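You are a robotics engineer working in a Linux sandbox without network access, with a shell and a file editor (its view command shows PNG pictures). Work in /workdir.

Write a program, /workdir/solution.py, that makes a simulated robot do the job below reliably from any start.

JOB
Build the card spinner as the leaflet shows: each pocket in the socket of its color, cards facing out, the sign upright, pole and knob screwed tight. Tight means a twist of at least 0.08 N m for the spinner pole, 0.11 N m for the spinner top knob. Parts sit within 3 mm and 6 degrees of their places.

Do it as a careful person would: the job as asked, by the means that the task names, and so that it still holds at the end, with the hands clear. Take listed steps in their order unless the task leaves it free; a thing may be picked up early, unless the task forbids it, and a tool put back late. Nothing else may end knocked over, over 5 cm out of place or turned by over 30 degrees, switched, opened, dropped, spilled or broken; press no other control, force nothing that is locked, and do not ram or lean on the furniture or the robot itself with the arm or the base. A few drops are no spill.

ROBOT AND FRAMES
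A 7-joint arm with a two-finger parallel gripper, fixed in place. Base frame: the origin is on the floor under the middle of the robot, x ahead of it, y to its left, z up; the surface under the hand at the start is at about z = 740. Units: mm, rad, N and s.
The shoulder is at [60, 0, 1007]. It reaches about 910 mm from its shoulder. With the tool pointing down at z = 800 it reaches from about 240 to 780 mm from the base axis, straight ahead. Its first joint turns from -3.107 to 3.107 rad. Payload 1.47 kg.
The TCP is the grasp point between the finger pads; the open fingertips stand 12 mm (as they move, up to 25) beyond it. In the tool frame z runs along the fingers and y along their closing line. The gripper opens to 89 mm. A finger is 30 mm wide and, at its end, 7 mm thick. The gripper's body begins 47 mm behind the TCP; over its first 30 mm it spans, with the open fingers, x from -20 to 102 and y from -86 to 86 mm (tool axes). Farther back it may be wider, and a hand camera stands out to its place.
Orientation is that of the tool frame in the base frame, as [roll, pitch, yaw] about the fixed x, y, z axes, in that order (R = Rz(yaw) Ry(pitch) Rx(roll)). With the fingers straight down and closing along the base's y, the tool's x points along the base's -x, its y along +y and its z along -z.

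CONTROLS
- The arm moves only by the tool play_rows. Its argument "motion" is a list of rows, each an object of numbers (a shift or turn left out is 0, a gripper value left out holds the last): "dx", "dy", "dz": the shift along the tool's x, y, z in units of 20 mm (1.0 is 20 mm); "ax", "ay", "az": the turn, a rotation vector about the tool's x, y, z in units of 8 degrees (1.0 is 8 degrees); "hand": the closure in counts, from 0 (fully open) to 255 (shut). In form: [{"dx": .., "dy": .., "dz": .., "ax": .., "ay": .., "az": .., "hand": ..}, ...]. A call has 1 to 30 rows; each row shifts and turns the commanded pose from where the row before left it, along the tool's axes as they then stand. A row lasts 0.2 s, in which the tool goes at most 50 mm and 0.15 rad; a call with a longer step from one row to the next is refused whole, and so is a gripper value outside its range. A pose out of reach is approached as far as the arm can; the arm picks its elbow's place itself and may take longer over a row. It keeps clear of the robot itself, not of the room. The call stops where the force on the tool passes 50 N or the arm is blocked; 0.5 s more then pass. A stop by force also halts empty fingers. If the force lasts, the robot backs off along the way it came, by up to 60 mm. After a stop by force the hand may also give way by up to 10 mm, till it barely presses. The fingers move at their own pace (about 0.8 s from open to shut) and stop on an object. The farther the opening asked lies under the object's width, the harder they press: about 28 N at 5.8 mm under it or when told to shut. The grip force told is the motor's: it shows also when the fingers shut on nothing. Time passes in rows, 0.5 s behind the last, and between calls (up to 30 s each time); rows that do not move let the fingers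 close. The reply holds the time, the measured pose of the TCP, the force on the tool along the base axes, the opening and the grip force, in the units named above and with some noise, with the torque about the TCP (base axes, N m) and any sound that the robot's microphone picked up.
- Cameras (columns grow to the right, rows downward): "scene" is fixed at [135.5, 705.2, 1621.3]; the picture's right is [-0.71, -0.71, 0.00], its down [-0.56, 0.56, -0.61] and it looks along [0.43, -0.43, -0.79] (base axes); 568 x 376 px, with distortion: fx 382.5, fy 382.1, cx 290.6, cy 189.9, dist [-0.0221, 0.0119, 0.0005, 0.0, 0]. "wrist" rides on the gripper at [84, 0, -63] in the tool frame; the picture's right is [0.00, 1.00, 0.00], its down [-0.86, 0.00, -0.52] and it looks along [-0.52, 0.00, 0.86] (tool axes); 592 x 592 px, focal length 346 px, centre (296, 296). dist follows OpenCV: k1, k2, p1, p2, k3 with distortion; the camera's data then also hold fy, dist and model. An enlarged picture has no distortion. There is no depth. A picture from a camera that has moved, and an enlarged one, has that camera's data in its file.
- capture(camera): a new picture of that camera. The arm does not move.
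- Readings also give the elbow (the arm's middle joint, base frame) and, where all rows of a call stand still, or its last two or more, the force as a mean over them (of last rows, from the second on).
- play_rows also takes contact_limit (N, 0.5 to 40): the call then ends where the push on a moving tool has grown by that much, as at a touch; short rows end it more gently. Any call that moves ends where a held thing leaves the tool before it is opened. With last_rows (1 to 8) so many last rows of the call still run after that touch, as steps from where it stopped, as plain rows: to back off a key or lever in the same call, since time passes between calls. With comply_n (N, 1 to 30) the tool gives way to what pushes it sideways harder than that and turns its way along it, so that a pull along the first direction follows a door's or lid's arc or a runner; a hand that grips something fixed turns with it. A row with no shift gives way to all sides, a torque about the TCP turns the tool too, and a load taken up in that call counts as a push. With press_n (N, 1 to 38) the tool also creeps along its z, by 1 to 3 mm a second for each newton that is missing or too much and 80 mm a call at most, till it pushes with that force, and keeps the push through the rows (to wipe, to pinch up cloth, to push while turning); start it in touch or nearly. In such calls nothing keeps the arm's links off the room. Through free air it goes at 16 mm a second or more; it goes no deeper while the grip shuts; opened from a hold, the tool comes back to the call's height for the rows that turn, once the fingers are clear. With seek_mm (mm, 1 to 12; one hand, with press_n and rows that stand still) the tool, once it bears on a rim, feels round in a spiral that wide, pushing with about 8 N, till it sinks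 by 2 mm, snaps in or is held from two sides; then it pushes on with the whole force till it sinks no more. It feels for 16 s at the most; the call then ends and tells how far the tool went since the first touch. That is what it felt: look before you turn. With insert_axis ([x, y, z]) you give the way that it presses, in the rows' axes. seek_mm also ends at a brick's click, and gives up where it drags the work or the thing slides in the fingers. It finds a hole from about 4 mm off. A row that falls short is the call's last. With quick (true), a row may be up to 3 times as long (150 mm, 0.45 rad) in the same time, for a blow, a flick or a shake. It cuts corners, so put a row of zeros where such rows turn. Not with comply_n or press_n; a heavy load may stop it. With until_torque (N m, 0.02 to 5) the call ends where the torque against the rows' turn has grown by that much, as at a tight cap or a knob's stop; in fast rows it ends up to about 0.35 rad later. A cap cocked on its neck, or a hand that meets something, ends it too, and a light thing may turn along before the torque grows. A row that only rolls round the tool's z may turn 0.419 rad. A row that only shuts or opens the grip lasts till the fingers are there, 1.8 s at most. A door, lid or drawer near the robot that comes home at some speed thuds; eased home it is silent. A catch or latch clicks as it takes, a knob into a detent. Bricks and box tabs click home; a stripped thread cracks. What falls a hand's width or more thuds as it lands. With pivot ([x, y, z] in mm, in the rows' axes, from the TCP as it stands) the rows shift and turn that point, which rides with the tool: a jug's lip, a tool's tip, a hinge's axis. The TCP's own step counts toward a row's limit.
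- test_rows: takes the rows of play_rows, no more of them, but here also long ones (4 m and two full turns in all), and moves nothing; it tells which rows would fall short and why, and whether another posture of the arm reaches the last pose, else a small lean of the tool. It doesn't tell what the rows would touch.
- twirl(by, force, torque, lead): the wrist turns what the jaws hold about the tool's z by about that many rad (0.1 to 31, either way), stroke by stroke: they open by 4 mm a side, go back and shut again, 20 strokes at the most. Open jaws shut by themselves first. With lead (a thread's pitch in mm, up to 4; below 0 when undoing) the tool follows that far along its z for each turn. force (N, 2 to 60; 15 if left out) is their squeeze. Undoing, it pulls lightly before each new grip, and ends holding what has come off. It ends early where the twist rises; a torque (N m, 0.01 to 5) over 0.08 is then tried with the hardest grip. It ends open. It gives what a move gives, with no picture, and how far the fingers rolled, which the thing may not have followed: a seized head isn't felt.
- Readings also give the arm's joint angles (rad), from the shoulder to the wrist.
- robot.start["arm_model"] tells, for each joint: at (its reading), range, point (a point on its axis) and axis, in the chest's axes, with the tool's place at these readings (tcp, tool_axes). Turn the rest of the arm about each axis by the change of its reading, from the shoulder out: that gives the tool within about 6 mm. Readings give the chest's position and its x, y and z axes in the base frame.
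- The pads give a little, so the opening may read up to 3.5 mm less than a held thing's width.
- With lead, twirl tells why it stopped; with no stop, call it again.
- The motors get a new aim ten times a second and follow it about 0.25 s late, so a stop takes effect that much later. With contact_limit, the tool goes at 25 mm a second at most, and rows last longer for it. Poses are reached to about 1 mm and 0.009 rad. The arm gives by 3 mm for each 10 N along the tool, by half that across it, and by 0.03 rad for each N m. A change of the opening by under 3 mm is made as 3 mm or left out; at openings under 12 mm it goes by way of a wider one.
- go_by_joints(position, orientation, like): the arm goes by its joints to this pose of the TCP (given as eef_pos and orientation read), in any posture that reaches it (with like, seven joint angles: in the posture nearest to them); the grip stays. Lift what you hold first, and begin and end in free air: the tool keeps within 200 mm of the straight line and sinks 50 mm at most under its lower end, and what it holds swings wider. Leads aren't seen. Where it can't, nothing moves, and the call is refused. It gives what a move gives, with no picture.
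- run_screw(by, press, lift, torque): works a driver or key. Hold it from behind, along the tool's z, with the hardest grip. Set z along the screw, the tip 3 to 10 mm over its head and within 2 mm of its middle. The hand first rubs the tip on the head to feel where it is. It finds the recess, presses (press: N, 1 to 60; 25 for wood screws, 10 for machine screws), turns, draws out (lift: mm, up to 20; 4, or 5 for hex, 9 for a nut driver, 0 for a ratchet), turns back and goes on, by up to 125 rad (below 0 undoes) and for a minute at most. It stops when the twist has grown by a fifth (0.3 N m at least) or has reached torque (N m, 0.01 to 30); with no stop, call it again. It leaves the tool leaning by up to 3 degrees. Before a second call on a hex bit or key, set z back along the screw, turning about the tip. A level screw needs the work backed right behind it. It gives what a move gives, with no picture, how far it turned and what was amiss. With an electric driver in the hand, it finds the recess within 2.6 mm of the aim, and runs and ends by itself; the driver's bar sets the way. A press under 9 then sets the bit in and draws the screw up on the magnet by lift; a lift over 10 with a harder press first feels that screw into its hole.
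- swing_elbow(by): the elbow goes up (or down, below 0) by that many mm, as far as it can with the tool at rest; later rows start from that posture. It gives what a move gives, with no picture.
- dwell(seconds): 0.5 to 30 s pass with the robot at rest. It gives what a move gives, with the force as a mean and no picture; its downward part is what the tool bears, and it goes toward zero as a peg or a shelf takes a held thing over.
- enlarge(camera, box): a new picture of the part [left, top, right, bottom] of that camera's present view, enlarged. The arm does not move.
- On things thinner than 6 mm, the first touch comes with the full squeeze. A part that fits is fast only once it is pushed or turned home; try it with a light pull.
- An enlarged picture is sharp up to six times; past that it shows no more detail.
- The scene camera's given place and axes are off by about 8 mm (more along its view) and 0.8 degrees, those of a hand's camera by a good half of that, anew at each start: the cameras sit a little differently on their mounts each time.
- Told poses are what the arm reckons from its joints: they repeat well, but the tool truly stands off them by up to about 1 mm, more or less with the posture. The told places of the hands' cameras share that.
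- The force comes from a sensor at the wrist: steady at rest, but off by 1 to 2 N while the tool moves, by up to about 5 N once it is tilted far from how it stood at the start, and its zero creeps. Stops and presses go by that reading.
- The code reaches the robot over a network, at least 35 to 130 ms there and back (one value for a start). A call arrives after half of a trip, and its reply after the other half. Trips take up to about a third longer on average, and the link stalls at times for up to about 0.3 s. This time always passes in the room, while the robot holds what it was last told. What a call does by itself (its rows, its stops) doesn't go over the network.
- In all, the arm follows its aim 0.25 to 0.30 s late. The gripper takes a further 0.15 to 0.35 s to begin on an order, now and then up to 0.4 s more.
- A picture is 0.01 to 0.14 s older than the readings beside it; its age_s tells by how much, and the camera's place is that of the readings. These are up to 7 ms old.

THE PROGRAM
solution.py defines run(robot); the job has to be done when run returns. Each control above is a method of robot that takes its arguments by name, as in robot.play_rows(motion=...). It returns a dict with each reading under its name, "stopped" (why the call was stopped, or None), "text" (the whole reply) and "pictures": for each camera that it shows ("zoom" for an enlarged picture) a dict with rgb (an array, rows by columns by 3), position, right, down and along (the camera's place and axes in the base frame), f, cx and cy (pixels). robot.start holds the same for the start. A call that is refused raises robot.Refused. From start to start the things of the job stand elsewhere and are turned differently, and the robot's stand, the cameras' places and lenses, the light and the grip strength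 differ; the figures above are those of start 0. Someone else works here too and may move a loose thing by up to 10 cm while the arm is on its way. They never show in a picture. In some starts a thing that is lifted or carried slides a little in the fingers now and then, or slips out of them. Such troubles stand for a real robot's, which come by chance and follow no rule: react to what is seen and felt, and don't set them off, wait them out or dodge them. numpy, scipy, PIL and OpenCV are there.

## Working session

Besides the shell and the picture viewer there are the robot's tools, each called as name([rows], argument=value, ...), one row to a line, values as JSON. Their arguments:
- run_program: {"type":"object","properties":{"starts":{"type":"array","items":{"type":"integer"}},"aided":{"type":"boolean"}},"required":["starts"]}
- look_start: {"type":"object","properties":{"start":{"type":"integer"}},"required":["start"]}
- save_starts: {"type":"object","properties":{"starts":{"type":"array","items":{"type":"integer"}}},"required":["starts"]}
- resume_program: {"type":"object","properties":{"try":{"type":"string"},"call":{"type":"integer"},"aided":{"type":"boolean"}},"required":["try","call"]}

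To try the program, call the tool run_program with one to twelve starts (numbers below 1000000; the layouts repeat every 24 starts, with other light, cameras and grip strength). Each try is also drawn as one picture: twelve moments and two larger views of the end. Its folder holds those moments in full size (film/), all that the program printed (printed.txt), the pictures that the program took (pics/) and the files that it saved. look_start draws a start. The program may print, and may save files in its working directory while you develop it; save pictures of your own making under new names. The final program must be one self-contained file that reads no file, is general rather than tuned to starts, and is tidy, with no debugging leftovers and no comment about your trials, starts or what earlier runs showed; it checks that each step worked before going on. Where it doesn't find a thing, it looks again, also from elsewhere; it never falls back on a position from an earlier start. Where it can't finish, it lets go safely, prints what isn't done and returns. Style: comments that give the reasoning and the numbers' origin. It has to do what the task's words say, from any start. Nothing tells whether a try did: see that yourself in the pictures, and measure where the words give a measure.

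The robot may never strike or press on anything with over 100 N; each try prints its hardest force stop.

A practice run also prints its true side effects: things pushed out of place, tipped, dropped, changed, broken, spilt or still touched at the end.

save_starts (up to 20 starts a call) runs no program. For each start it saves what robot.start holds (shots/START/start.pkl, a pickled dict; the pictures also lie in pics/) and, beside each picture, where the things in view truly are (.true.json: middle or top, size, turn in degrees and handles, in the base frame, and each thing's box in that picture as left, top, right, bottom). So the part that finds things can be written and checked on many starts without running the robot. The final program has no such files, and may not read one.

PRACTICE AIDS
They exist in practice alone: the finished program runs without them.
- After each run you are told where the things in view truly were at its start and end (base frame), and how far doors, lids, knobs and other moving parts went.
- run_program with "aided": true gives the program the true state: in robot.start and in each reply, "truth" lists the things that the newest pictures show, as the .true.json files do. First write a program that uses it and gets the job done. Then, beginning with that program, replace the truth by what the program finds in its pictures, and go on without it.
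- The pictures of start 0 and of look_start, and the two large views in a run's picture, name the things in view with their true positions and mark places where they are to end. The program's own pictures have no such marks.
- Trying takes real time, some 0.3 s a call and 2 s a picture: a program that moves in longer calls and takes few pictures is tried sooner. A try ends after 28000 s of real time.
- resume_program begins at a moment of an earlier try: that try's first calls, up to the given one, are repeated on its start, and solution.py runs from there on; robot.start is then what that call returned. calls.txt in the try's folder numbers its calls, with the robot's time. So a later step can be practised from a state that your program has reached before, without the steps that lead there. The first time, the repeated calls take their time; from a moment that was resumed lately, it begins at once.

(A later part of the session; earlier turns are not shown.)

```bash
cd /workdir && ls && wc -l src/*.py dev/*.py && cat src/a_head.py src/b_arm.py
```

```text
dev
mk.sh
mont.py
pics
pp.sh
runs
shots
solution.py
src
start0
tmp
    76 src/a_head.py
   179 src/b_arm.py
   278 src/c_solids.py
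   179 src/d_view.py
   117 src/e_fit.py
   287 src/f_bench.py
   218 src/g_plan.py
   493 src/h_job.py
    42 dev/base0.py
     8 dev/c1.py
    25 dev/c2.py
    51 dev/dims.py
    23 dev/drop.py
     4 dev/ed.py
    60 dev/exp1.py
    23 dev/exp2.py
    35 dev/exp3.py
    54 dev/exp4.py
    44 dev/exphead.py
    10 dev/f1.py
    28 dev/g1.py
    63 dev/grid0.py
    11 dev/j1.py
     7 dev/k1.py
    14 dev/kin0.py
     5 dev/lay.py
    88 dev/lib.py
    11 dev/m1.py
    18 dev/off.py
    35 dev/p1.py
    12 dev/p2.py
    22 dev/s1.py
    11 dev/s2.py
    16 dev/slides.py
    15 dev/t1.py
    11 dev/t2.py
     5 dev/t3.py
    11 dev/t4.py
     5 dev/t5.py
     9 dev/t6.py
    39 dev/t7.py
    37 dev/t7b.py
    27 dev/t8.py
    59 dev/t9.py
    91 dev/tail.py
    35 dev/u1.py
     7 dev/v1.py
     7 dev/v2.py
  2905 total
"""Builds the card spinner in the leaflet's order: foot, bearing ring, turntable, brass collar,
pole (screwed), four card pockets, sign plate, sign drum, top knob (screwed).

Units are mm, rad and N. A pose is a pair (position, rotation matrix) in the base frame.
"""
import collections
import dataclasses
import functools
import itertools

import cv2
import numpy as np
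from scipy import ndimage
from scipy.optimize import least_squares
from scipy.spatial import ConvexHull
from scipy.spatial.transform import Rotation

UP = np.array([0.0, 0.0, 1.0])


class Setback(Exception):
    """A step went wrong in a way that a new look and a new attempt may mend."""


# ---------------------------------------------------------------- geometry

def unit(v):
    return v / (np.linalg.norm(v, axis=-1, keepdims=True) + 1e-12)


def wrap(angle):
    return (angle + np.pi) % (2 * np.pi) - np.pi


def turn(vector):
    """The rotation matrix of a rotation vector."""
    return cv2.Rodrigues(np.asarray(vector, float))[0]


def turn_of(matrix):
    return Rotation.from_matrix(matrix).as_rotvec()


def about_z(angle):
    return turn([0, 0, angle])


def heading(v):
    return np.arctan2(v[1], v[0])


def angle_between(a, b):
    return np.arccos(np.clip(unit(a) @ unit(b), -1, 1))


def swing(a, b):
    """The least rotation that takes direction a to direction b."""
    axis = np.cross(a, b)
    if np.linalg.norm(axis) < 1e-9:
        axis = np.cross(a, [0.6, 0.8, 0.0])
    return turn(unit(axis) * angle_between(a, b))


def orbit(p, R, centre, angle):
    """Poses, about 0.1 rad apart, on the way round the upright axis through the centre."""
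    turns = [about_z(a) for a in np.linspace(0, angle, int(abs(angle) / 0.1) + 2)[1:]]
    return [(centre + turned @ (p - centre), turned @ R) for turned in turns]


def hand_axes(yaw, lean=0.0):
    """Tool axes with a level closing line and the camera on the side of heading yaw.

    With lean 0 the fingers point straight down; a lean above 0 swings them toward yaw.
    """
    return about_z(yaw) @ np.diag([1.0, -1.0, -1.0]) @ turn([0, lean, 0])


# ---------------------------------------------------------------- the arm

# Link sizes, from robot.start["arm_model"]. A kink is the angle between a link's roll axis and the
# line from joint to joint. The TCP is 247 along and 76 across the tool from the wrist's centre.
SHOULDER_AHEAD, UPPER_ARM, FOREARM = 60.0, 297.7, 351.2
UPPER_ARM_KINK, FOREARM_KINK = 0.177, 0.2225
TOOL_ALONG, TOOL_ACROSS = 247.0, 76.0
LONGEST_STRETCH = UPPER_ARM + FOREARM - 5
LINK_RADIUS = 60.0
FULL_OPENING = 89.0


def finger_reach(opening):
    """How far the fingertips stand beyond the TCP: they swing on 55 mm links (felt on the mat)."""
    return 25.3 - 55 + np.sqrt(55 ** 2 - ((opening - 19) / 2) ** 2)


def counts(opening):
    return float(np.clip(255 * (1 - opening / FULL_OPENING), 0, 255))


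class Arm:
    """Absolute moves: short ones by rows, long ones by the joints, which keeps the elbow up."""

    def __init__(self, robot):
        self.robot, self.model = robot, robot.start["arm_model"]
        self.chest = np.array(robot.start["chest position"])
        self.shoulder = self.chest + [SHOULDER_AHEAD, 0, 0]
        self.read(robot.start)
        self.forget_aim()

    def read(self, reply):
        self.reply = reply
        self.p = np.array(reply["eef_pos"], float)
        self.R = Rotation.from_euler("xyz", reply["orientation"]).as_matrix()
        self.joints = np.array(reply["joint angles"])
        self.force = np.array(reply["contact_force"], float)
        self.opening = reply["opening"]
        return reply

    def forget_aim(self):
        """Rows add to the robot's commanded pose, which a stop sets to about the measured one."""
        self.aim_p, self.aim_R = self.p.copy(), self.R.copy()

    def pose_at(self, joints):
        p, R = np.array(self.model["tcp"]), np.array(self.model["tool_axes"]).T
        for k in reversed(range(7)):
            turned = turn(unit(np.array(self.model["axis"][k])) * (joints[k] - self.model["at"][k]))
            p, R = self.model["point"][k] + turned @ (p - self.model["point"][k]), turned @ R
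        return self.chest + p, R

    def posture(self, p, R):
        """With the elbow straight up: the seven joint angles, the wrist's centre and the elbow."""
        z = R[:, 2]
        base = p - TOOL_ALONG * z - self.shoulder
        across = unit(base * [1, 1, 0] - z * (base[:2] @ z[:2]))
        for _ in range(8):
            wrist = base - TOOL_ACROSS * across
            stretch = np.sqrt(wrist @ wrist)
            span = min(max(stretch, 100), UPPER_ARM + FOREARM - 0.01)
            out, rise = unit(wrist * [1, 1, 0]), np.arcsin(wrist[2] / stretch)
            at_wrist = np.arccos((span ** 2 + FOREARM ** 2 - UPPER_ARM ** 2) / (2 * span * FOREARM))
            slope = rise - at_wrist - FOREARM_KINK
            forearm = out * np.cos(slope) + UP * np.sin(slope)
            across = unit(forearm - z * (forearm @ z))
        upper = rise + np.arcsin(min(np.sin(at_wrist) * FOREARM / UPPER_ARM, 1))
        side, bend = np.cross(UP, out), unit(np.cross(forearm, z))
        lift = np.pi / 2 - upper - UPPER_ARM_KINK
        joints = np.array([heading(out), lift, 0.0, np.pi / 2 - slope - lift,
                           np.arctan2(np.cross(side, bend) @ forearm, side @ bend), angle_between(forearm, z),
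                           np.arctan2(np.cross(across, R[:, 0]) @ z, across @ R[:, 0])])
        return joints, self.shoulder + wrist, self.shoulder + UPPER_ARM * (out * np.cos(upper) + UP * np.sin(upper))

    def stretch(self, p, R):
        return np.linalg.norm(self.posture(p, R)[1] - self.shoulder)

    def strain(self, p, R):
        """A cost that grows toward full stretch, a straight wrist and the last joint's stops (3.05)."""
        q, wrist, _ = self.posture(p, R)
        stretch = np.linalg.norm(wrist - self.shoulder)
        if not (230 < stretch < LONGEST_STRETCH and 0.25 < q[5] < 2.6 and abs(q[4]) < 1.7):
            return np.inf
        return ((max(stretch - 615, 0) / 25) ** 2 + 0.3 * q[4] ** 2 + 2 * max(0.5 - q[5], 0)
                + 0.08 * q[6] ** 2 + 3 * max(abs(q[6]) - 2.7, 0))

    def outward(self, p):
        return heading(p - self.shoulder)

    def within_reach(self, p, R):
        """The position, drawn in toward the shoulder as far as it has to be."""
        for _ in range(6):
            excess = self.stretch(p, R) - LONGEST_STRETCH
            if excess <= 0:
                break
            p = p - (excess + 1) * unit((p - self.shoulder) * [1, 1, 0])
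        return p

    def line(self, start, end, step=35.0):
        """Poses on the straight way between two poses, eased in and out."""
        shift, twist = end[0] - start[0], turn_of(end[1] @ start[1].T)
        steps = max(np.linalg.norm(shift) / step, np.linalg.norm(twist) / 0.1)
        t = np.linspace(0, 1, int(steps) + 2)[1:]
        t = t - 0.2 * np.sin(2 * np.pi * t) / (2 * np.pi)
        return [(start[0] + k * shift, turn(k * twist) @ start[1]) for k in t]

    def arc(self, *poses):
        """Joint angles, 0.06 rad apart, on the joints' straight way through the poses."""
        stops = [self.posture(*pose)[0] for pose in poses]
        roll = self.joints[6]
        for k, joints in enumerate(stops):
            # A small swing of the elbow gives the last joint 0.2 more than its range, and saves it a full turn.
            nearest = roll + wrap(joints[6] - roll)
            roll = joints[6] = nearest if abs(nearest) < 3.25 or k == 0 else joints[6]
        return np.concatenate([np.linspace(a, b, int(abs(b - a).max() / 0.06) + 2) for a, b in zip(stops, stops[1:])])

    def play(self, poses, opening=None, **options):
        """Runs through the poses. Returns why it stopped, or None."""
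        steps, (last_p, last_R) = [], (self.aim_p, self.aim_R)
        for p, R in poses:
            shift, twist = p - last_p, turn_of(R @ last_R.T)
            n = int(max(np.linalg.norm(shift) / 48, np.linalg.norm(twist) / 0.14)) + 1
            steps += [(last_p + shift * k / n, turn(twist * k / n) @ last_R) for k in range(1, n + 1)]
            last_p, last_R = p, R
        for first in range(0, len(steps), 30):
            rows = []
            for p, R in steps[first:first + 30]:
                shift = self.aim_R.T @ (p - self.aim_p) / 20
                twist = turn_of(self.aim_R.T @ R) / np.radians(8)
                rows.append(dict(zip(("dx", "dy", "dz", "ax", "ay", "az"), map(float, (*shift, *twist)))))
                if opening is not None:
                    rows[-1]["hand"] = counts(opening)
                self.aim_p, self.aim_R = p, R
            reply = self.read(self.robot.play_rows(motion=rows, **options))
            if reply["stopped"] or "press_n" in options or "out of reach" in reply["text"]:
                self.forget_aim()
                return reply["stopped"] or ("out of reach" if "out of reach" in reply["text"] else None)
        return None

    def do(self, control, **arguments):
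        """Calls a control that moves the arm by itself."""
        reply = self.read(getattr(self.robot, control)(**arguments))
        self.forget_aim()
        return reply

    def sweep(self, p, R):
        """Follows arc() in stages that are too short to stray from it. Returns why it stopped, or None."""
        way = self.arc((self.p, self.R), (p, R))
        stages = int(max(abs(way[-1] - way[0]).max() / 1.8, np.linalg.norm(p - self.p) / 350)) + 1
        for joints in np.linspace(way[0], way[-1], stages + 1)[1:]:
            pose = (p, R) if (joints == way[-1]).all() else self.pose_at(joints)
            try:
                stopped = self.do("go_by_joints", position=pose[0].tolist(), like=np.clip(joints, -3, 3).tolist(),
                                  orientation=Rotation.from_matrix(pose[1]).as_euler("xyz").tolist())["stopped"]
            except self.robot.Refused:
                stopped = self.move(*pose)
            if stopped:
                return stopped
            self.aim_p, self.aim_R = pose
        return None

    def move(self, p, R=None, step=35.0, **options):
        end = np.array(p, float), self.aim_R if R is None else R
        return self.play(self.line((self.aim_p, self.aim_R), end, step), **options)

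    def rest(self, rows=1, **options):
        return self.play([(self.aim_p, self.aim_R)] * rows, **options)

    def set_fingers(self, opening):
        self.rest(opening=opening)

    def settle(self, p, R, within=0.35, tries=3):
        """Nudges the aim till the measured pose is on the spot: the joints have some 0.7 mm of play."""
        for _ in range(tries):
            miss, twist = p - self.p, turn_of(R @ self.R.T)
            if np.linalg.norm(miss[:2]) < within and abs(miss[2]) < 0.8 and np.linalg.norm(twist) < 0.006:
                break
            self.move(self.aim_p + miss, turn(0.7 * twist) @ self.aim_R)
```

```bash
cd /workdir && cat src/c_solids.py src/d_view.py
```

```text
# ---------------------------------------------------------------- solids

def lathe(*profile):
    """Corners of a turned piece, from (radius, height) pairs."""
    sides = 48 if max(radius for radius, _ in profile) > 30 else 24
    angles = np.arange(sides) * 2 * np.pi / sides
    rim = np.stack([np.cos(angles), np.sin(angles), 0 * angles], 1) * (1 + (np.pi / sides) ** 2 / 3)
    return np.concatenate([radius * rim + z * UP for radius, z in profile])


def disc(radius, bottom, top):
    return lathe((radius, bottom), (radius, top))


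def block(xs, ys, zs):
    return np.array(list(itertools.product(xs, ys, zs)), float)


def frame(xs, ys, zs):
    """The four corners of a flat block, in their order round it."""
    return block(xs, ys, zs)[[0, 1, 3, 2]]


def strokes(starts, ends, step):
    """Points along line segments: (segment's index, point, direction, length that it stands for)."""
    lengths = np.linalg.norm(ends - starts, axis=1)
    numbers = np.ceil(lengths / step).astype(int)
    index = np.repeat(np.arange(len(starts)), numbers)
    t = np.concatenate([(np.arange(n) + 0.5) / n for n in numbers])
    along = (ends - starts)[index]
    return index, starts[index] + t[:, None] * along, unit(along), (lengths / numbers)[index]


class Shape:
    """A union of convex pieces, with points along its edges and on its skin.

    pieces: (corners, colour). patches: (outline, outward normal, colour) of flat, convex marks
    such as holes and labels. A colour of None is one that can't be relied on.
    """

    def __init__(self, pieces, patches=(), step=3.0):
        self.pieces, self.patches, self.planes, edges, skin = pieces, patches, [], [], []
        chance = np.random.default_rng(0)
        for corners, colour in pieces:
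            hull = ConvexHull(corners)
            normals, triangles = hull.equations[:, :3], hull.points[hull.simplices]
            self.planes.append(np.unique(hull.equations.round(4), axis=0))
            face, k = np.nonzero((hull.neighbors > np.arange(len(normals))[:, None])
                                 & (np.einsum("fc,fkc->fk", normals, normals[hull.neighbors]) < 0.9999))
            index, *line = strokes(triangles[face, k - 1], triangles[face, k - 2], step)
            edges.append((*line, normals[face][index], normals[hull.neighbors[face, k]][index]))
            areas = np.linalg.norm(np.cross(*(triangles[:, 1:] - triangles[:, :1]).swapaxes(0, 1)), axis=1)
            face = chance.choice(len(areas), int(hull.area / step ** 2) + 8, p=areas / areas.sum())
            points = np.einsum("fk,fkc->fc", chance.dirichlet([1, 1, 1], len(face)), triangles[face])
            skin.append((points, normals[face], np.full(len(face), colour, object)))
        points, normals, colours = map(np.concatenate, zip(*skin))
        for outline, normal, colour in patches:
            sides = np.roll(outline, -1, 0) - outline
            index, *line = strokes(outline, outline + sides, step)
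            edges.append((*line, *np.tile(np.array(normal, float), (2, len(index), 1))))
            hand = np.cross(sides, points[:, None] - outline) @ normal
            colours[((hand > 0).all(1) | (hand < 0).all(1)) & (abs((points - outline[0]) @ normal) < 1)] = colour
        outer = chance.permutation(np.flatnonzero(self.distance(points + 0.5 * normals) > 0))
        self.skin, self.skin_normals, self.skin_colours = points[outer], normals[outer], colours[outer]
        self.edge, self.edge_along, self.edge_length, self.left, self.right = map(np.concatenate, zip(*edges))
        bend = (self.left * self.right).sum(1)
        self.drawn = (bend < 0.6) | (bend > 0.99999)
        self.corners = np.concatenate([corners for corners, _ in pieces])
        self.probes = np.concatenate([self.corners, chance.permutation(self.edge)[:250]])
        self.middle = (self.corners.min(0) + self.corners.max(0)) / 2
        self.radius = np.linalg.norm(self.corners - self.middle, axis=1).max()

    def distance(self, points):
        """A lower bound on each point's distance from the shape; below 0 inside it."""
        return np.min([(points @ planes[:, :3].T + planes[:, 3]).max(1) for planes in self.planes], 0)

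    def hides(self, points, eye):
        """Which points have a piece between them and the eye (0.4 mm of skin doesn't count)."""
        rays = unit(eye - points)
        to_middle = self.middle - points
        passing = to_middle - rays * np.maximum((to_middle * rays).sum(1), 0)[:, None]
        hidden = np.zeros(len(points), bool)
        index = np.flatnonzero(np.linalg.norm(passing, axis=1) < self.radius)
        for planes in self.planes if len(index) else ():
            near = points[index] @ planes[:, :3].T + planes[:, 3] + 0.4
            far = planes[:, :3] @ eye + planes[:, 3] + 0.4
            crossing = near / (near - far + 1e-9)
            enters = np.where(near > 0, np.where(far > 0, 2, crossing), 0).max(1)
            leaves = np.where((near <= 0) & (far > 0), crossing, 1).min(1)
            hidden[index] |= enters < leaves
        return hidden


class Thing:
    """A shape at a pose."""

    def __init__(self, shape, p, R=np.eye(3)):
        self.shape, self.p, self.R = shape, np.array(p, float), R

    def to_world(self, points):
        return self.p + points @ self.R.T

    def to_local(self, points):
        return (points - self.p) @ self.R

    @property
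    def middle(self):
        return self.to_world(self.shape.middle)

    @property
    def tilt(self):
        return angle_between(self.R[:, 2], UP)

    @property
    def heights(self):
        z = self.to_world(self.shape.corners)[:, 2]
        return z.min(), z.max()

    def moved(self, shift=0.0, rotation=np.eye(3)):
        """The same shape, turned about its middle and shifted."""
        return Thing(self.shape, self.middle + shift + rotation @ (self.p - self.middle), rotation @ self.R)

    def seen_from(self, p, R):
        """Its pose in the frame (p, R)."""
        return Thing(self.shape, (self.p - p) @ R, R.T @ self.R)

    def carried_to(self, p, R):
        """The inverse of seen_from."""
        return Thing(self.shape, p + R @ self.p, R @ self.R)

    def gap(self, other):
        """A lower bound on the distance between two things."""
        apart = np.linalg.norm(self.middle - other.middle) - self.shape.radius - other.shape.radius
        if apart > 30:
            return apart
        return min(a.shape.distance(a.to_local(b.to_world(b.shape.probes))).min()
                   for a, b in ((self, other), (other, self)))


# The gripper in the tool frame: the maker's figures, and the fingers as the camera shows them.
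CAMERA, CAMERA_TILT = np.array([84.0, 0.0, -63.0]), 0.54
PALM = Shape([(block((-22, 22), (-40, 40), (-77, -47)), None)], step=10.0)
WRIST = Shape([(block((-38, 38), (-48, 48), (-150, -77)), None), (disc(50, -300, -150), None),
               (np.r_[block((62, 108), (-22, 22), (-95, -42)), block([38], (-12, 12), (-140, -100))], None)],
              step=12.0)


@functools.lru_cache(None)
def fingers_shape(opening):
    tip, y, pieces = finger_reach(opening), opening / 2, []
    for side in (-1, 1):
        pieces += [block((-15, 15), (side * y, side * (y + 7)), (tip, tip - 19)),
                   block((-15, 15), (side * y, side * (y + 13)), (tip - 19, tip - 62)),
                   np.r_[block((-17, 17), (side * (y + 5), side * (y + 22)), [tip - 48]),
                         block((-17, 17), (side * 10, side * (y + 42)), (-60, -80))]]
    return Shape([(corners, None) for corners in pieces], step=6.0)


def hand_at(p, R, opening):
    """Fingers, palm and wrist; the last holds the camera and so hides nothing from it."""
    return [Thing(shape, p, R) for shape in (fingers_shape(round(opening)), PALM, WRIST)]


# ---------------------------------------------------------------- the kit

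# Each part's origin is the middle of its underside, with z up as it sits in the spinner.
# The sizes were measured in close views against the mat's grid.
SOCKET_RADIUS = 54.5
SOCKET_HEADINGS = {"yellow": 0.0, "green": np.pi / 2, "blue": np.pi, "red": -np.pi / 2}


def washer(radius, bore, height, colour):
    return Shape([(disc(radius, 0, height), colour)],
                 [(lathe((bore, 0)), -UP, None), (lathe((bore, height)), UP, None)], step=radius / 9)


def turntable_shape():
    pieces = [(lathe((80, 0), (83.7, 3.5), (83.7, 4.7)), "wood"), (disc(13, 4.5, 19), "wood")]
    for colour, angle in SOCKET_HEADINGS.items():
        socket = block((SOCKET_RADIUS - 12.9, SOCKET_RADIUS + 12.9), (-37.3, 37.3), (4.5, 16))
        pieces.append((socket @ about_z(angle).T, colour))
    return Shape(pieces, [(lathe((6.5, 19)), UP, None)], step=4.0)


def pocket_shape(colour):
    """The cards face -y. They stand in a tray with a low front wall and sloping side walls."""
    pieces = [(block((-34, 34), (-10, 10), (0, 30)), colour),
              (block((-34, 34), (6.5, 10), (29, 83.5)), colour),
              (block((-31.3, 31.3), (-2.7, 6.5), (29, 82)), "pale")]
    for xs in ((-34, -31.3), (31.3, 34)):
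        pieces.append((np.r_[block(xs, (-10, 10), [29]), block(xs, (-3.4, 10), [83.5])], colour))
    return Shape(pieces, [(frame((-28, 28), [-10], (14, 27.4)), [0, -1, 0], "pale")])


# The ways in which a part comes to rest on a level surface. A pocket's face slopes by 0.12 rad.
# The knob may lie on the band of its head, on that and its neck's rim, or on its dome.
UPRIGHT, ON_SIDE, UPSIDE_DOWN = (turn([0, tilt, 0]) for tilt in (0, np.pi / 2, np.pi))
POCKET_STANCES = (UPRIGHT, turn([-np.pi / 2, 0, 0]), turn([np.pi / 2 + 0.12, 0, 0]), ON_SIDE, ON_SIDE.T)
KNOB_STANCES = tuple(turn([0, tilt, 0]) for tilt in np.radians([90, 0, 73, 135, 180]))


@dataclasses.dataclass(eq=False)
class Part:
    """Heights are above the part's own underside; those in the spinner, above the foot's."""
    name: str
    shape: Shape
    colour: str                # gives it away in a picture
    width: float = 0.0         # between the pads
    span: tuple = (0, 0)       # heights at which the pads may bear
    bearing_y: float = 0.0     # and where along the part's y
    lowest: float = 1.5        # of a fingertip, to keep it off the seat and the palm off the top
    seat: float = 0.0          # its height in the spinner
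    entry: float = 68.0        # top of the stud, pole or socket that it goes onto or into
    stances: tuple = (UPRIGHT, ON_SIDE)
    is_round: bool = True
    two_way: bool = False      # the same with either face up
    thread: float = 0.0        # how far it has to be screwed down from its first touch
    twist: float = 0.0         # N m to screw it to
    socket: float = None       # heading of its socket on the turntable

    @property
    def lying(self):
        """The stances to lay it down in."""
        return [ON_SIDE, ON_SIDE.T] if self.is_round else self.stances[1:3]

    @property
    def mate(self):
        """The part whose stud, top or socket it goes onto or into."""
        return TURNTABLE if self.socket is not None else POLE if self.seat > POLE.seat else FOOT

    @property
    def seated(self):
        """Its pose in the frame of the spinner."""
        if self.socket is None:
            return Thing(self.shape, self.seat * UP)
        return Thing(self.shape, about_z(self.socket) @ [SOCKET_RADIUS, 0, self.seat],
                     about_z(self.socket + np.pi / 2))


MAT = Shape([(block((-210, 210), (-400, 400), (-9, 0)), None)], step=12.0)
HOLDER = Part("peg holder", Shape([(block((-35, 35), (-35, 35), (0, 11)), "wood"), (disc(3.5, 10, 21), "wood")]),
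              "wood", stances=(UPRIGHT,), is_round=False)
PEG_SEAT = 12.0
FOOT = Part("foot", Shape([(lathe((75, 0), (75, 8), (20, 16)), "black"), (disc(20, 15.8, 18), "black"),
                           (disc(6, 17, 57), "black"), (disc(3.7, 56, 68), None)], step=4.0),
            "black", width=12, span=(20, 56), lowest=25, stances=(UPRIGHT,))
RING = Part("bearing ring", washer(19.7, 6.5, 10, "orange"), "orange", width=40, span=(0, 10), seat=18, two_way=True)
TURNTABLE = Part("turntable", turntable_shape(), "wood", width=26, span=(5, 19), lowest=6.5, seat=28,
                 stances=(UPRIGHT,), is_round=False)
COLLAR = Part("brass collar", washer(11.1, 6.5, 9.9, "brass"), "brass", width=23, span=(0, 10), seat=47,
              two_way=True)
# The job asks for 0.08 and 0.11 N m; over twice that covers the noise of the wrist's sensor.
POLE = Part("pole", Shape([(disc(8, 0, 72), None), (disc(5, 71, 115), None), (disc(3.7, 114, 125), None)], step=2.0),
            "odd", width=16, span=(40, 72), lowest=58, seat=57, thread=3.75, twist=0.2)
POCKETS = [Part(colour + " pocket", pocket_shape(colour), colour, width=68, span=(30, 83), bearing_y=2,
                lowest=48, seat=33, entry=44, stances=POCKET_STANCES, is_round=False, socket=angle)
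           for colour, angle in SOCKET_HEADINGS.items()]
PLATE = Part("sign plate", washer(28, 5.5, 9, "brown"), "brown", width=56, span=(0, 9), seat=129, entry=182,
             two_way=True)
DRUM = Part("sign drum", washer(24, 5.5, 34, "pink"), "pink", width=48, span=(0, 34), lowest=8, seat=138, entry=182,
            stances=(UPRIGHT, ON_SIDE, UPSIDE_DOWN))
KNOB = Part("top knob", Shape([(disc(9, 0, 12), "pale"),
                               (lathe((9, 11.5), (14, 16), (14, 26), (10, 32.5), (4, 35)), "pale")],
                              [(lathe((4, 0)), -UP, None)], step=1.5),
            "odd", width=28, span=(16, 26), lowest=8, seat=172.5, entry=182, stances=KNOB_STANCES,
            thread=7.5, twist=0.25)
STEPS = [FOOT, RING, TURNTABLE, COLLAR, POLE, *POCKETS, PLATE, DRUM, KNOB]


@functools.lru_cache(None)
def assembly(*parts):
    """One shape made of the parts on their seats."""
    things = [part.seated for part in parts]
    return Shape([(t.to_world(corners), colour) for t in things for corners, colour in t.shape.pieces],
                 [(t.to_world(outline), t.R @ normal, colour)
                  for t in things for outline, normal, colour in t.shape.patches], step=4.0)

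# ---------------------------------------------------------------- pictures and the camera's mount

MAT_TOP = 749.0   # the table is at 740 and the mat is 9 thick; the calibration refines it
GRID = 25.0       # pitch of the lines printed on the mat
FAINT_EDGE = 0.025  # change of brightness per pixel: above grain and soft shadows, below a part's outline

# Ranges of hue (degrees), depth of colour and lightness, all from logarithms relative to the mat.
# Besides these, "odd" is any grey that stands out from the grey around it.
ANY = (-9, 360)
COLOURS = {
    "pink": ((0, 20), (0.25, 0.8), ANY), "red": ((18, 38), (0.45, 9), ANY),
    "orange": ((42, 63), (0.6, 9), ANY), "brown": ((40, 57), (0.15, 0.62), (-9, -0.25)),
    "wood": ((57, 76), (0.28, 0.75), ANY), "brass": ((63, 84), (0.4, 9), ANY),
    "yellow": ((71, 90), (0.55, 9), ANY), "green": ((120, 168), (0.25, 9), ANY),
    "blue": ((222, 258), (0.25, 9), ANY), "black": (ANY, (0, 0.16), (-9, -0.4)),
    "pale": (ANY, (0, 0.28), ANY)}


class View:
    """One picture with its camera; the columns of axes are right, down and along."""

    def __init__(self, picture, hand, mount=np.zeros(6)):
        u, _, vt = np.linalg.svd(np.array([picture[k] for k in ("right", "down", "along")]).T)
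        self.told = np.array(picture["position"], float), u @ vt
        self.rgb = np.ascontiguousarray(picture["rgb"])
        self.f, self.middle = picture["f"], np.array([picture["cx"], picture["cy"]])
        self.size = np.array(self.rgb.shape[1::-1])
        # Logarithms make an edge's contrast the same in light and in shade.
        self.log = np.log(self.rgb.astype(np.float32) + 14)
        self.hand, self.grey, self.paints = hand, np.zeros(3), {}
        self.remount(mount)

    def remount(self, mount):
        """mount: the camera's true offset (3) and turn (3) from its told place, in its own axes."""
        self.eye = self.told[0] + self.told[1] @ mount[:3]
        self.axes = self.told[1] @ turn(mount[3:6])

    def depth(self, points):
        return (points - self.eye) @ self.axes[:, 2]

    def project(self, points):
        local = (points - self.eye) @ self.axes
        return self.middle + self.f * local[..., :2] / np.maximum(local[..., 2:], 1.0)

    def shows(self, points, border=3):
        uv = self.project(points)
        return ((uv > border) & (uv < self.size - border)).all(-1) & (self.depth(points) > 20)

    def sees(self, points, things=()):
        """Which points are in the picture and hidden neither by the hand nor by the things."""
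        seen = self.shows(points)
        for thing in (*self.hand, *things):
            if seen.any():
                seen[seen] = ~thing.shape.hides(thing.to_local(points[seen]), thing.to_local(self.eye))
        return seen

    def clear_of(self, things):
        """A map that is 1 where neither the things nor the hand are in the picture."""
        clear = np.ones(self.rgb.shape[:2], np.uint8)
        for thing in (*things, *self.hand):
            for corners in (thing.to_world(corners) for corners, _ in thing.shape.pieces):
                corners = corners[self.depth(corners) > 5]
                if len(corners) > 2:
                    uv = np.clip(self.project(corners), -5000, 5000).astype(np.int32)
                    cv2.fillConvexPoly(clear, cv2.convexHull(uv), 0)
        return cv2.erode(clear, np.ones((5, 5))).astype(np.float32)

    def slopes(self):
        """The colour gradient's energy in double-angle form (2), and its whole plus that of a faint edge."""
        rgb = cv2.GaussianBlur(self.rgb.astype(np.float32), (0, 0), 0.8)
        x, y = (cv2.Sobel(rgb, -1, *order, scale=1 / 8) for order in ((1, 0), (0, 1)))
        xx, yy, xy = (x * x).mean(2), (y * y).mean(2), (x * y).mean(2)
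        faint = FAINT_EDGE * (cv2.GaussianBlur(rgb.mean(2), (0, 0), 3) + 14)
        return np.dstack([xx - yy, 2 * xy, xx + yy + faint ** 2])

    def paint(self, colour):
        """A map that is 1 where the picture has that colour, judged against the mat's grey."""
        if colour not in self.paints:
            red, green, blue = cv2.split(cv2.GaussianBlur(self.log, (0, 0), 0.7) - np.float32(self.grey))
            depth, hue = cv2.cartToPolar(red - green, (red + green) / 2 - blue, angleInDegrees=True)
            light = (red + green + blue) / 3
            if colour == "odd":
                level = np.clip(128 + 100 * light, 0, 255).astype(np.uint8)
                mask = (depth < 0.25) & (cv2.absdiff(level, cv2.medianBlur(level, 51)) > 10)
            else:
                mask = np.all([(low <= value) & (value <= high)
                               for value, (low, high) in zip((hue, depth, light), COLOURS[colour])], 0)
            # White in shade can't be told from the mat, so it proves less than a colour does.
            self.paints[colour] = mask.astype(np.float32) * (0.65 if colour == "pale" else 1)
        return self.paints[colour]

    def on_plane(self, uv, z):
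        """Where the rays of pixels meet the level z."""
        flat = (np.asarray(uv, float) - self.middle) / self.f
        rays = flat @ self.axes[:, :2].T + self.axes[:, 2]
        return self.eye + rays * ((z - self.eye[2]) / np.minimum(rays[..., 2:], -0.05))


def sample(image, uv):
    """Bilinear values at pixel coordinates, in which the first pixel's middle is (0.5, 0.5)."""
    grid = (uv.reshape(-1, uv.shape[-2], 2) - 0.5).astype(np.float32)
    values = cv2.remap(image, grid, None, cv2.INTER_LINEAR, borderMode=cv2.BORDER_REPLICATE)
    return values.reshape(uv.shape[:-1] + image.shape[2:])


def grid_lines(view, farthest):
    """Sub-pixel points on thin, faint, bright lines, with each line's heading on the mat."""
    grey = view.log.mean(2)
    x, y, xx, xy, yy = (ndimage.gaussian_filter(grey, 1.2, order=o)
                        for o in ((0, 1), (1, 0), (0, 2), (1, 1), (2, 0)))
    across = 0.5 * np.arctan2(-2 * xy, yy - xx)
    nx, ny = np.cos(across), np.sin(across)
    crest = xx * nx * nx + 2 * xy * nx * ny + yy * ny * ny
    shift = -(x * nx + y * ny) / np.minimum(crest, -1e-6)
    contrast = ndimage.maximum_filter(grey, 9) - ndimage.minimum_filter(grey, 9)
    good = ((crest < -0.0035) & (abs(xx + yy - crest) < -0.3 * crest) & (contrast < 0.33)
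            & (abs(shift * nx) <= 0.5) & (abs(shift * ny) <= 0.5))
    # Grain makes short crests only; a line's crest goes on for many pixels.
    labels, _ = ndimage.label(good, np.ones((3, 3)))
    good &= np.bincount(labels.ravel())[labels] >= 7
    normal = np.stack([nx[good], ny[good]], 1)
    uv = np.argwhere(good)[:, ::-1] + 0.5 + normal * shift[good][:, None]
    at = view.on_plane(uv, MAT_TOP)
    along = view.on_plane(uv + normal[:, ::-1] * [1, -1], MAT_TOP) - at
    near = np.linalg.norm(at - view.eye, axis=1) < farthest
    return uv[near], heading(along[near].T)


def grid_heading(headings):
    """The grid's heading, up to quarter turns."""
    angle = np.angle(np.exp(4j * headings).sum()) / 4
    for _ in range(3):
        off = wrap(4 * (headings - angle)) / 4
        angle += np.median(off[abs(off) < 0.15])
    return angle


def calibrate(views):
    """Finds the mount for which the mat's grid falls on itself in views of different yaw and lean.

    Returns the mount, the mat's height, the grid's heading and the share of line points that agree.
    """
    lines = [grid_lines(view, 420) for view in views]
    angle = grid_heading(np.concatenate([headings for _, headings in lines]))
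    points, families = [], []
    for uv, headings in lines:
        keep = np.flatnonzero(abs(wrap(4 * (headings - angle))) < 0.5)
        keep = keep[::max(1, len(keep) // 600)]
        points.append(uv[keep])
        families.append((abs(np.cos(headings[keep] - angle)) > 0.7).astype(int))
    family = np.concatenate(families)

    def crosswise(mount, z, grid_angle):
        """Each point's coordinate across its line."""
        for view in views:
            view.remount(mount)
        at = np.concatenate([view.on_plane(uv, z) for view, uv in zip(views, points)]) - views[0].told[0]
        return (at * about_z(grid_angle).T[family]).sum(1)

    def phases(c):
        wave = np.exp(2j * np.pi * c / GRID)
        return np.array([wave[family == k].sum() for k in (0, 1)])

    def misfit(x):
        return (crosswise(x[:6], x[6], x[7]) - x[8:][family] + GRID / 2) % GRID - GRID / 2

    # The grid repeats, so the offset is first searched over all that a mount may be off by.
    zero = crosswise(np.zeros(6), MAT_TOP, angle)
    slopes = np.array([crosswise(step, MAT_TOP, angle) - zero for step in np.eye(6)[:3]])
    offsets = np.array(list(itertools.product(range(-15, 16, 3), range(-15, 16, 3), range(-33, 34, 3))))
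    best = max(offsets, key=lambda offset: abs(phases(zero + offset @ slopes)).sum())
    x = np.r_[best, 0, 0, 0, MAT_TOP, angle, np.angle(phases(zero + best @ slopes)) * GRID / (2 * np.pi)]
    for scale in (3.0, 1.0, 0.4):
        x = least_squares(misfit, x, loss="cauchy", f_scale=scale, x_scale="jac").x
    share = np.mean(abs(misfit(x)) < 0.8)
    return x[:6], x[6], x[7], share
```

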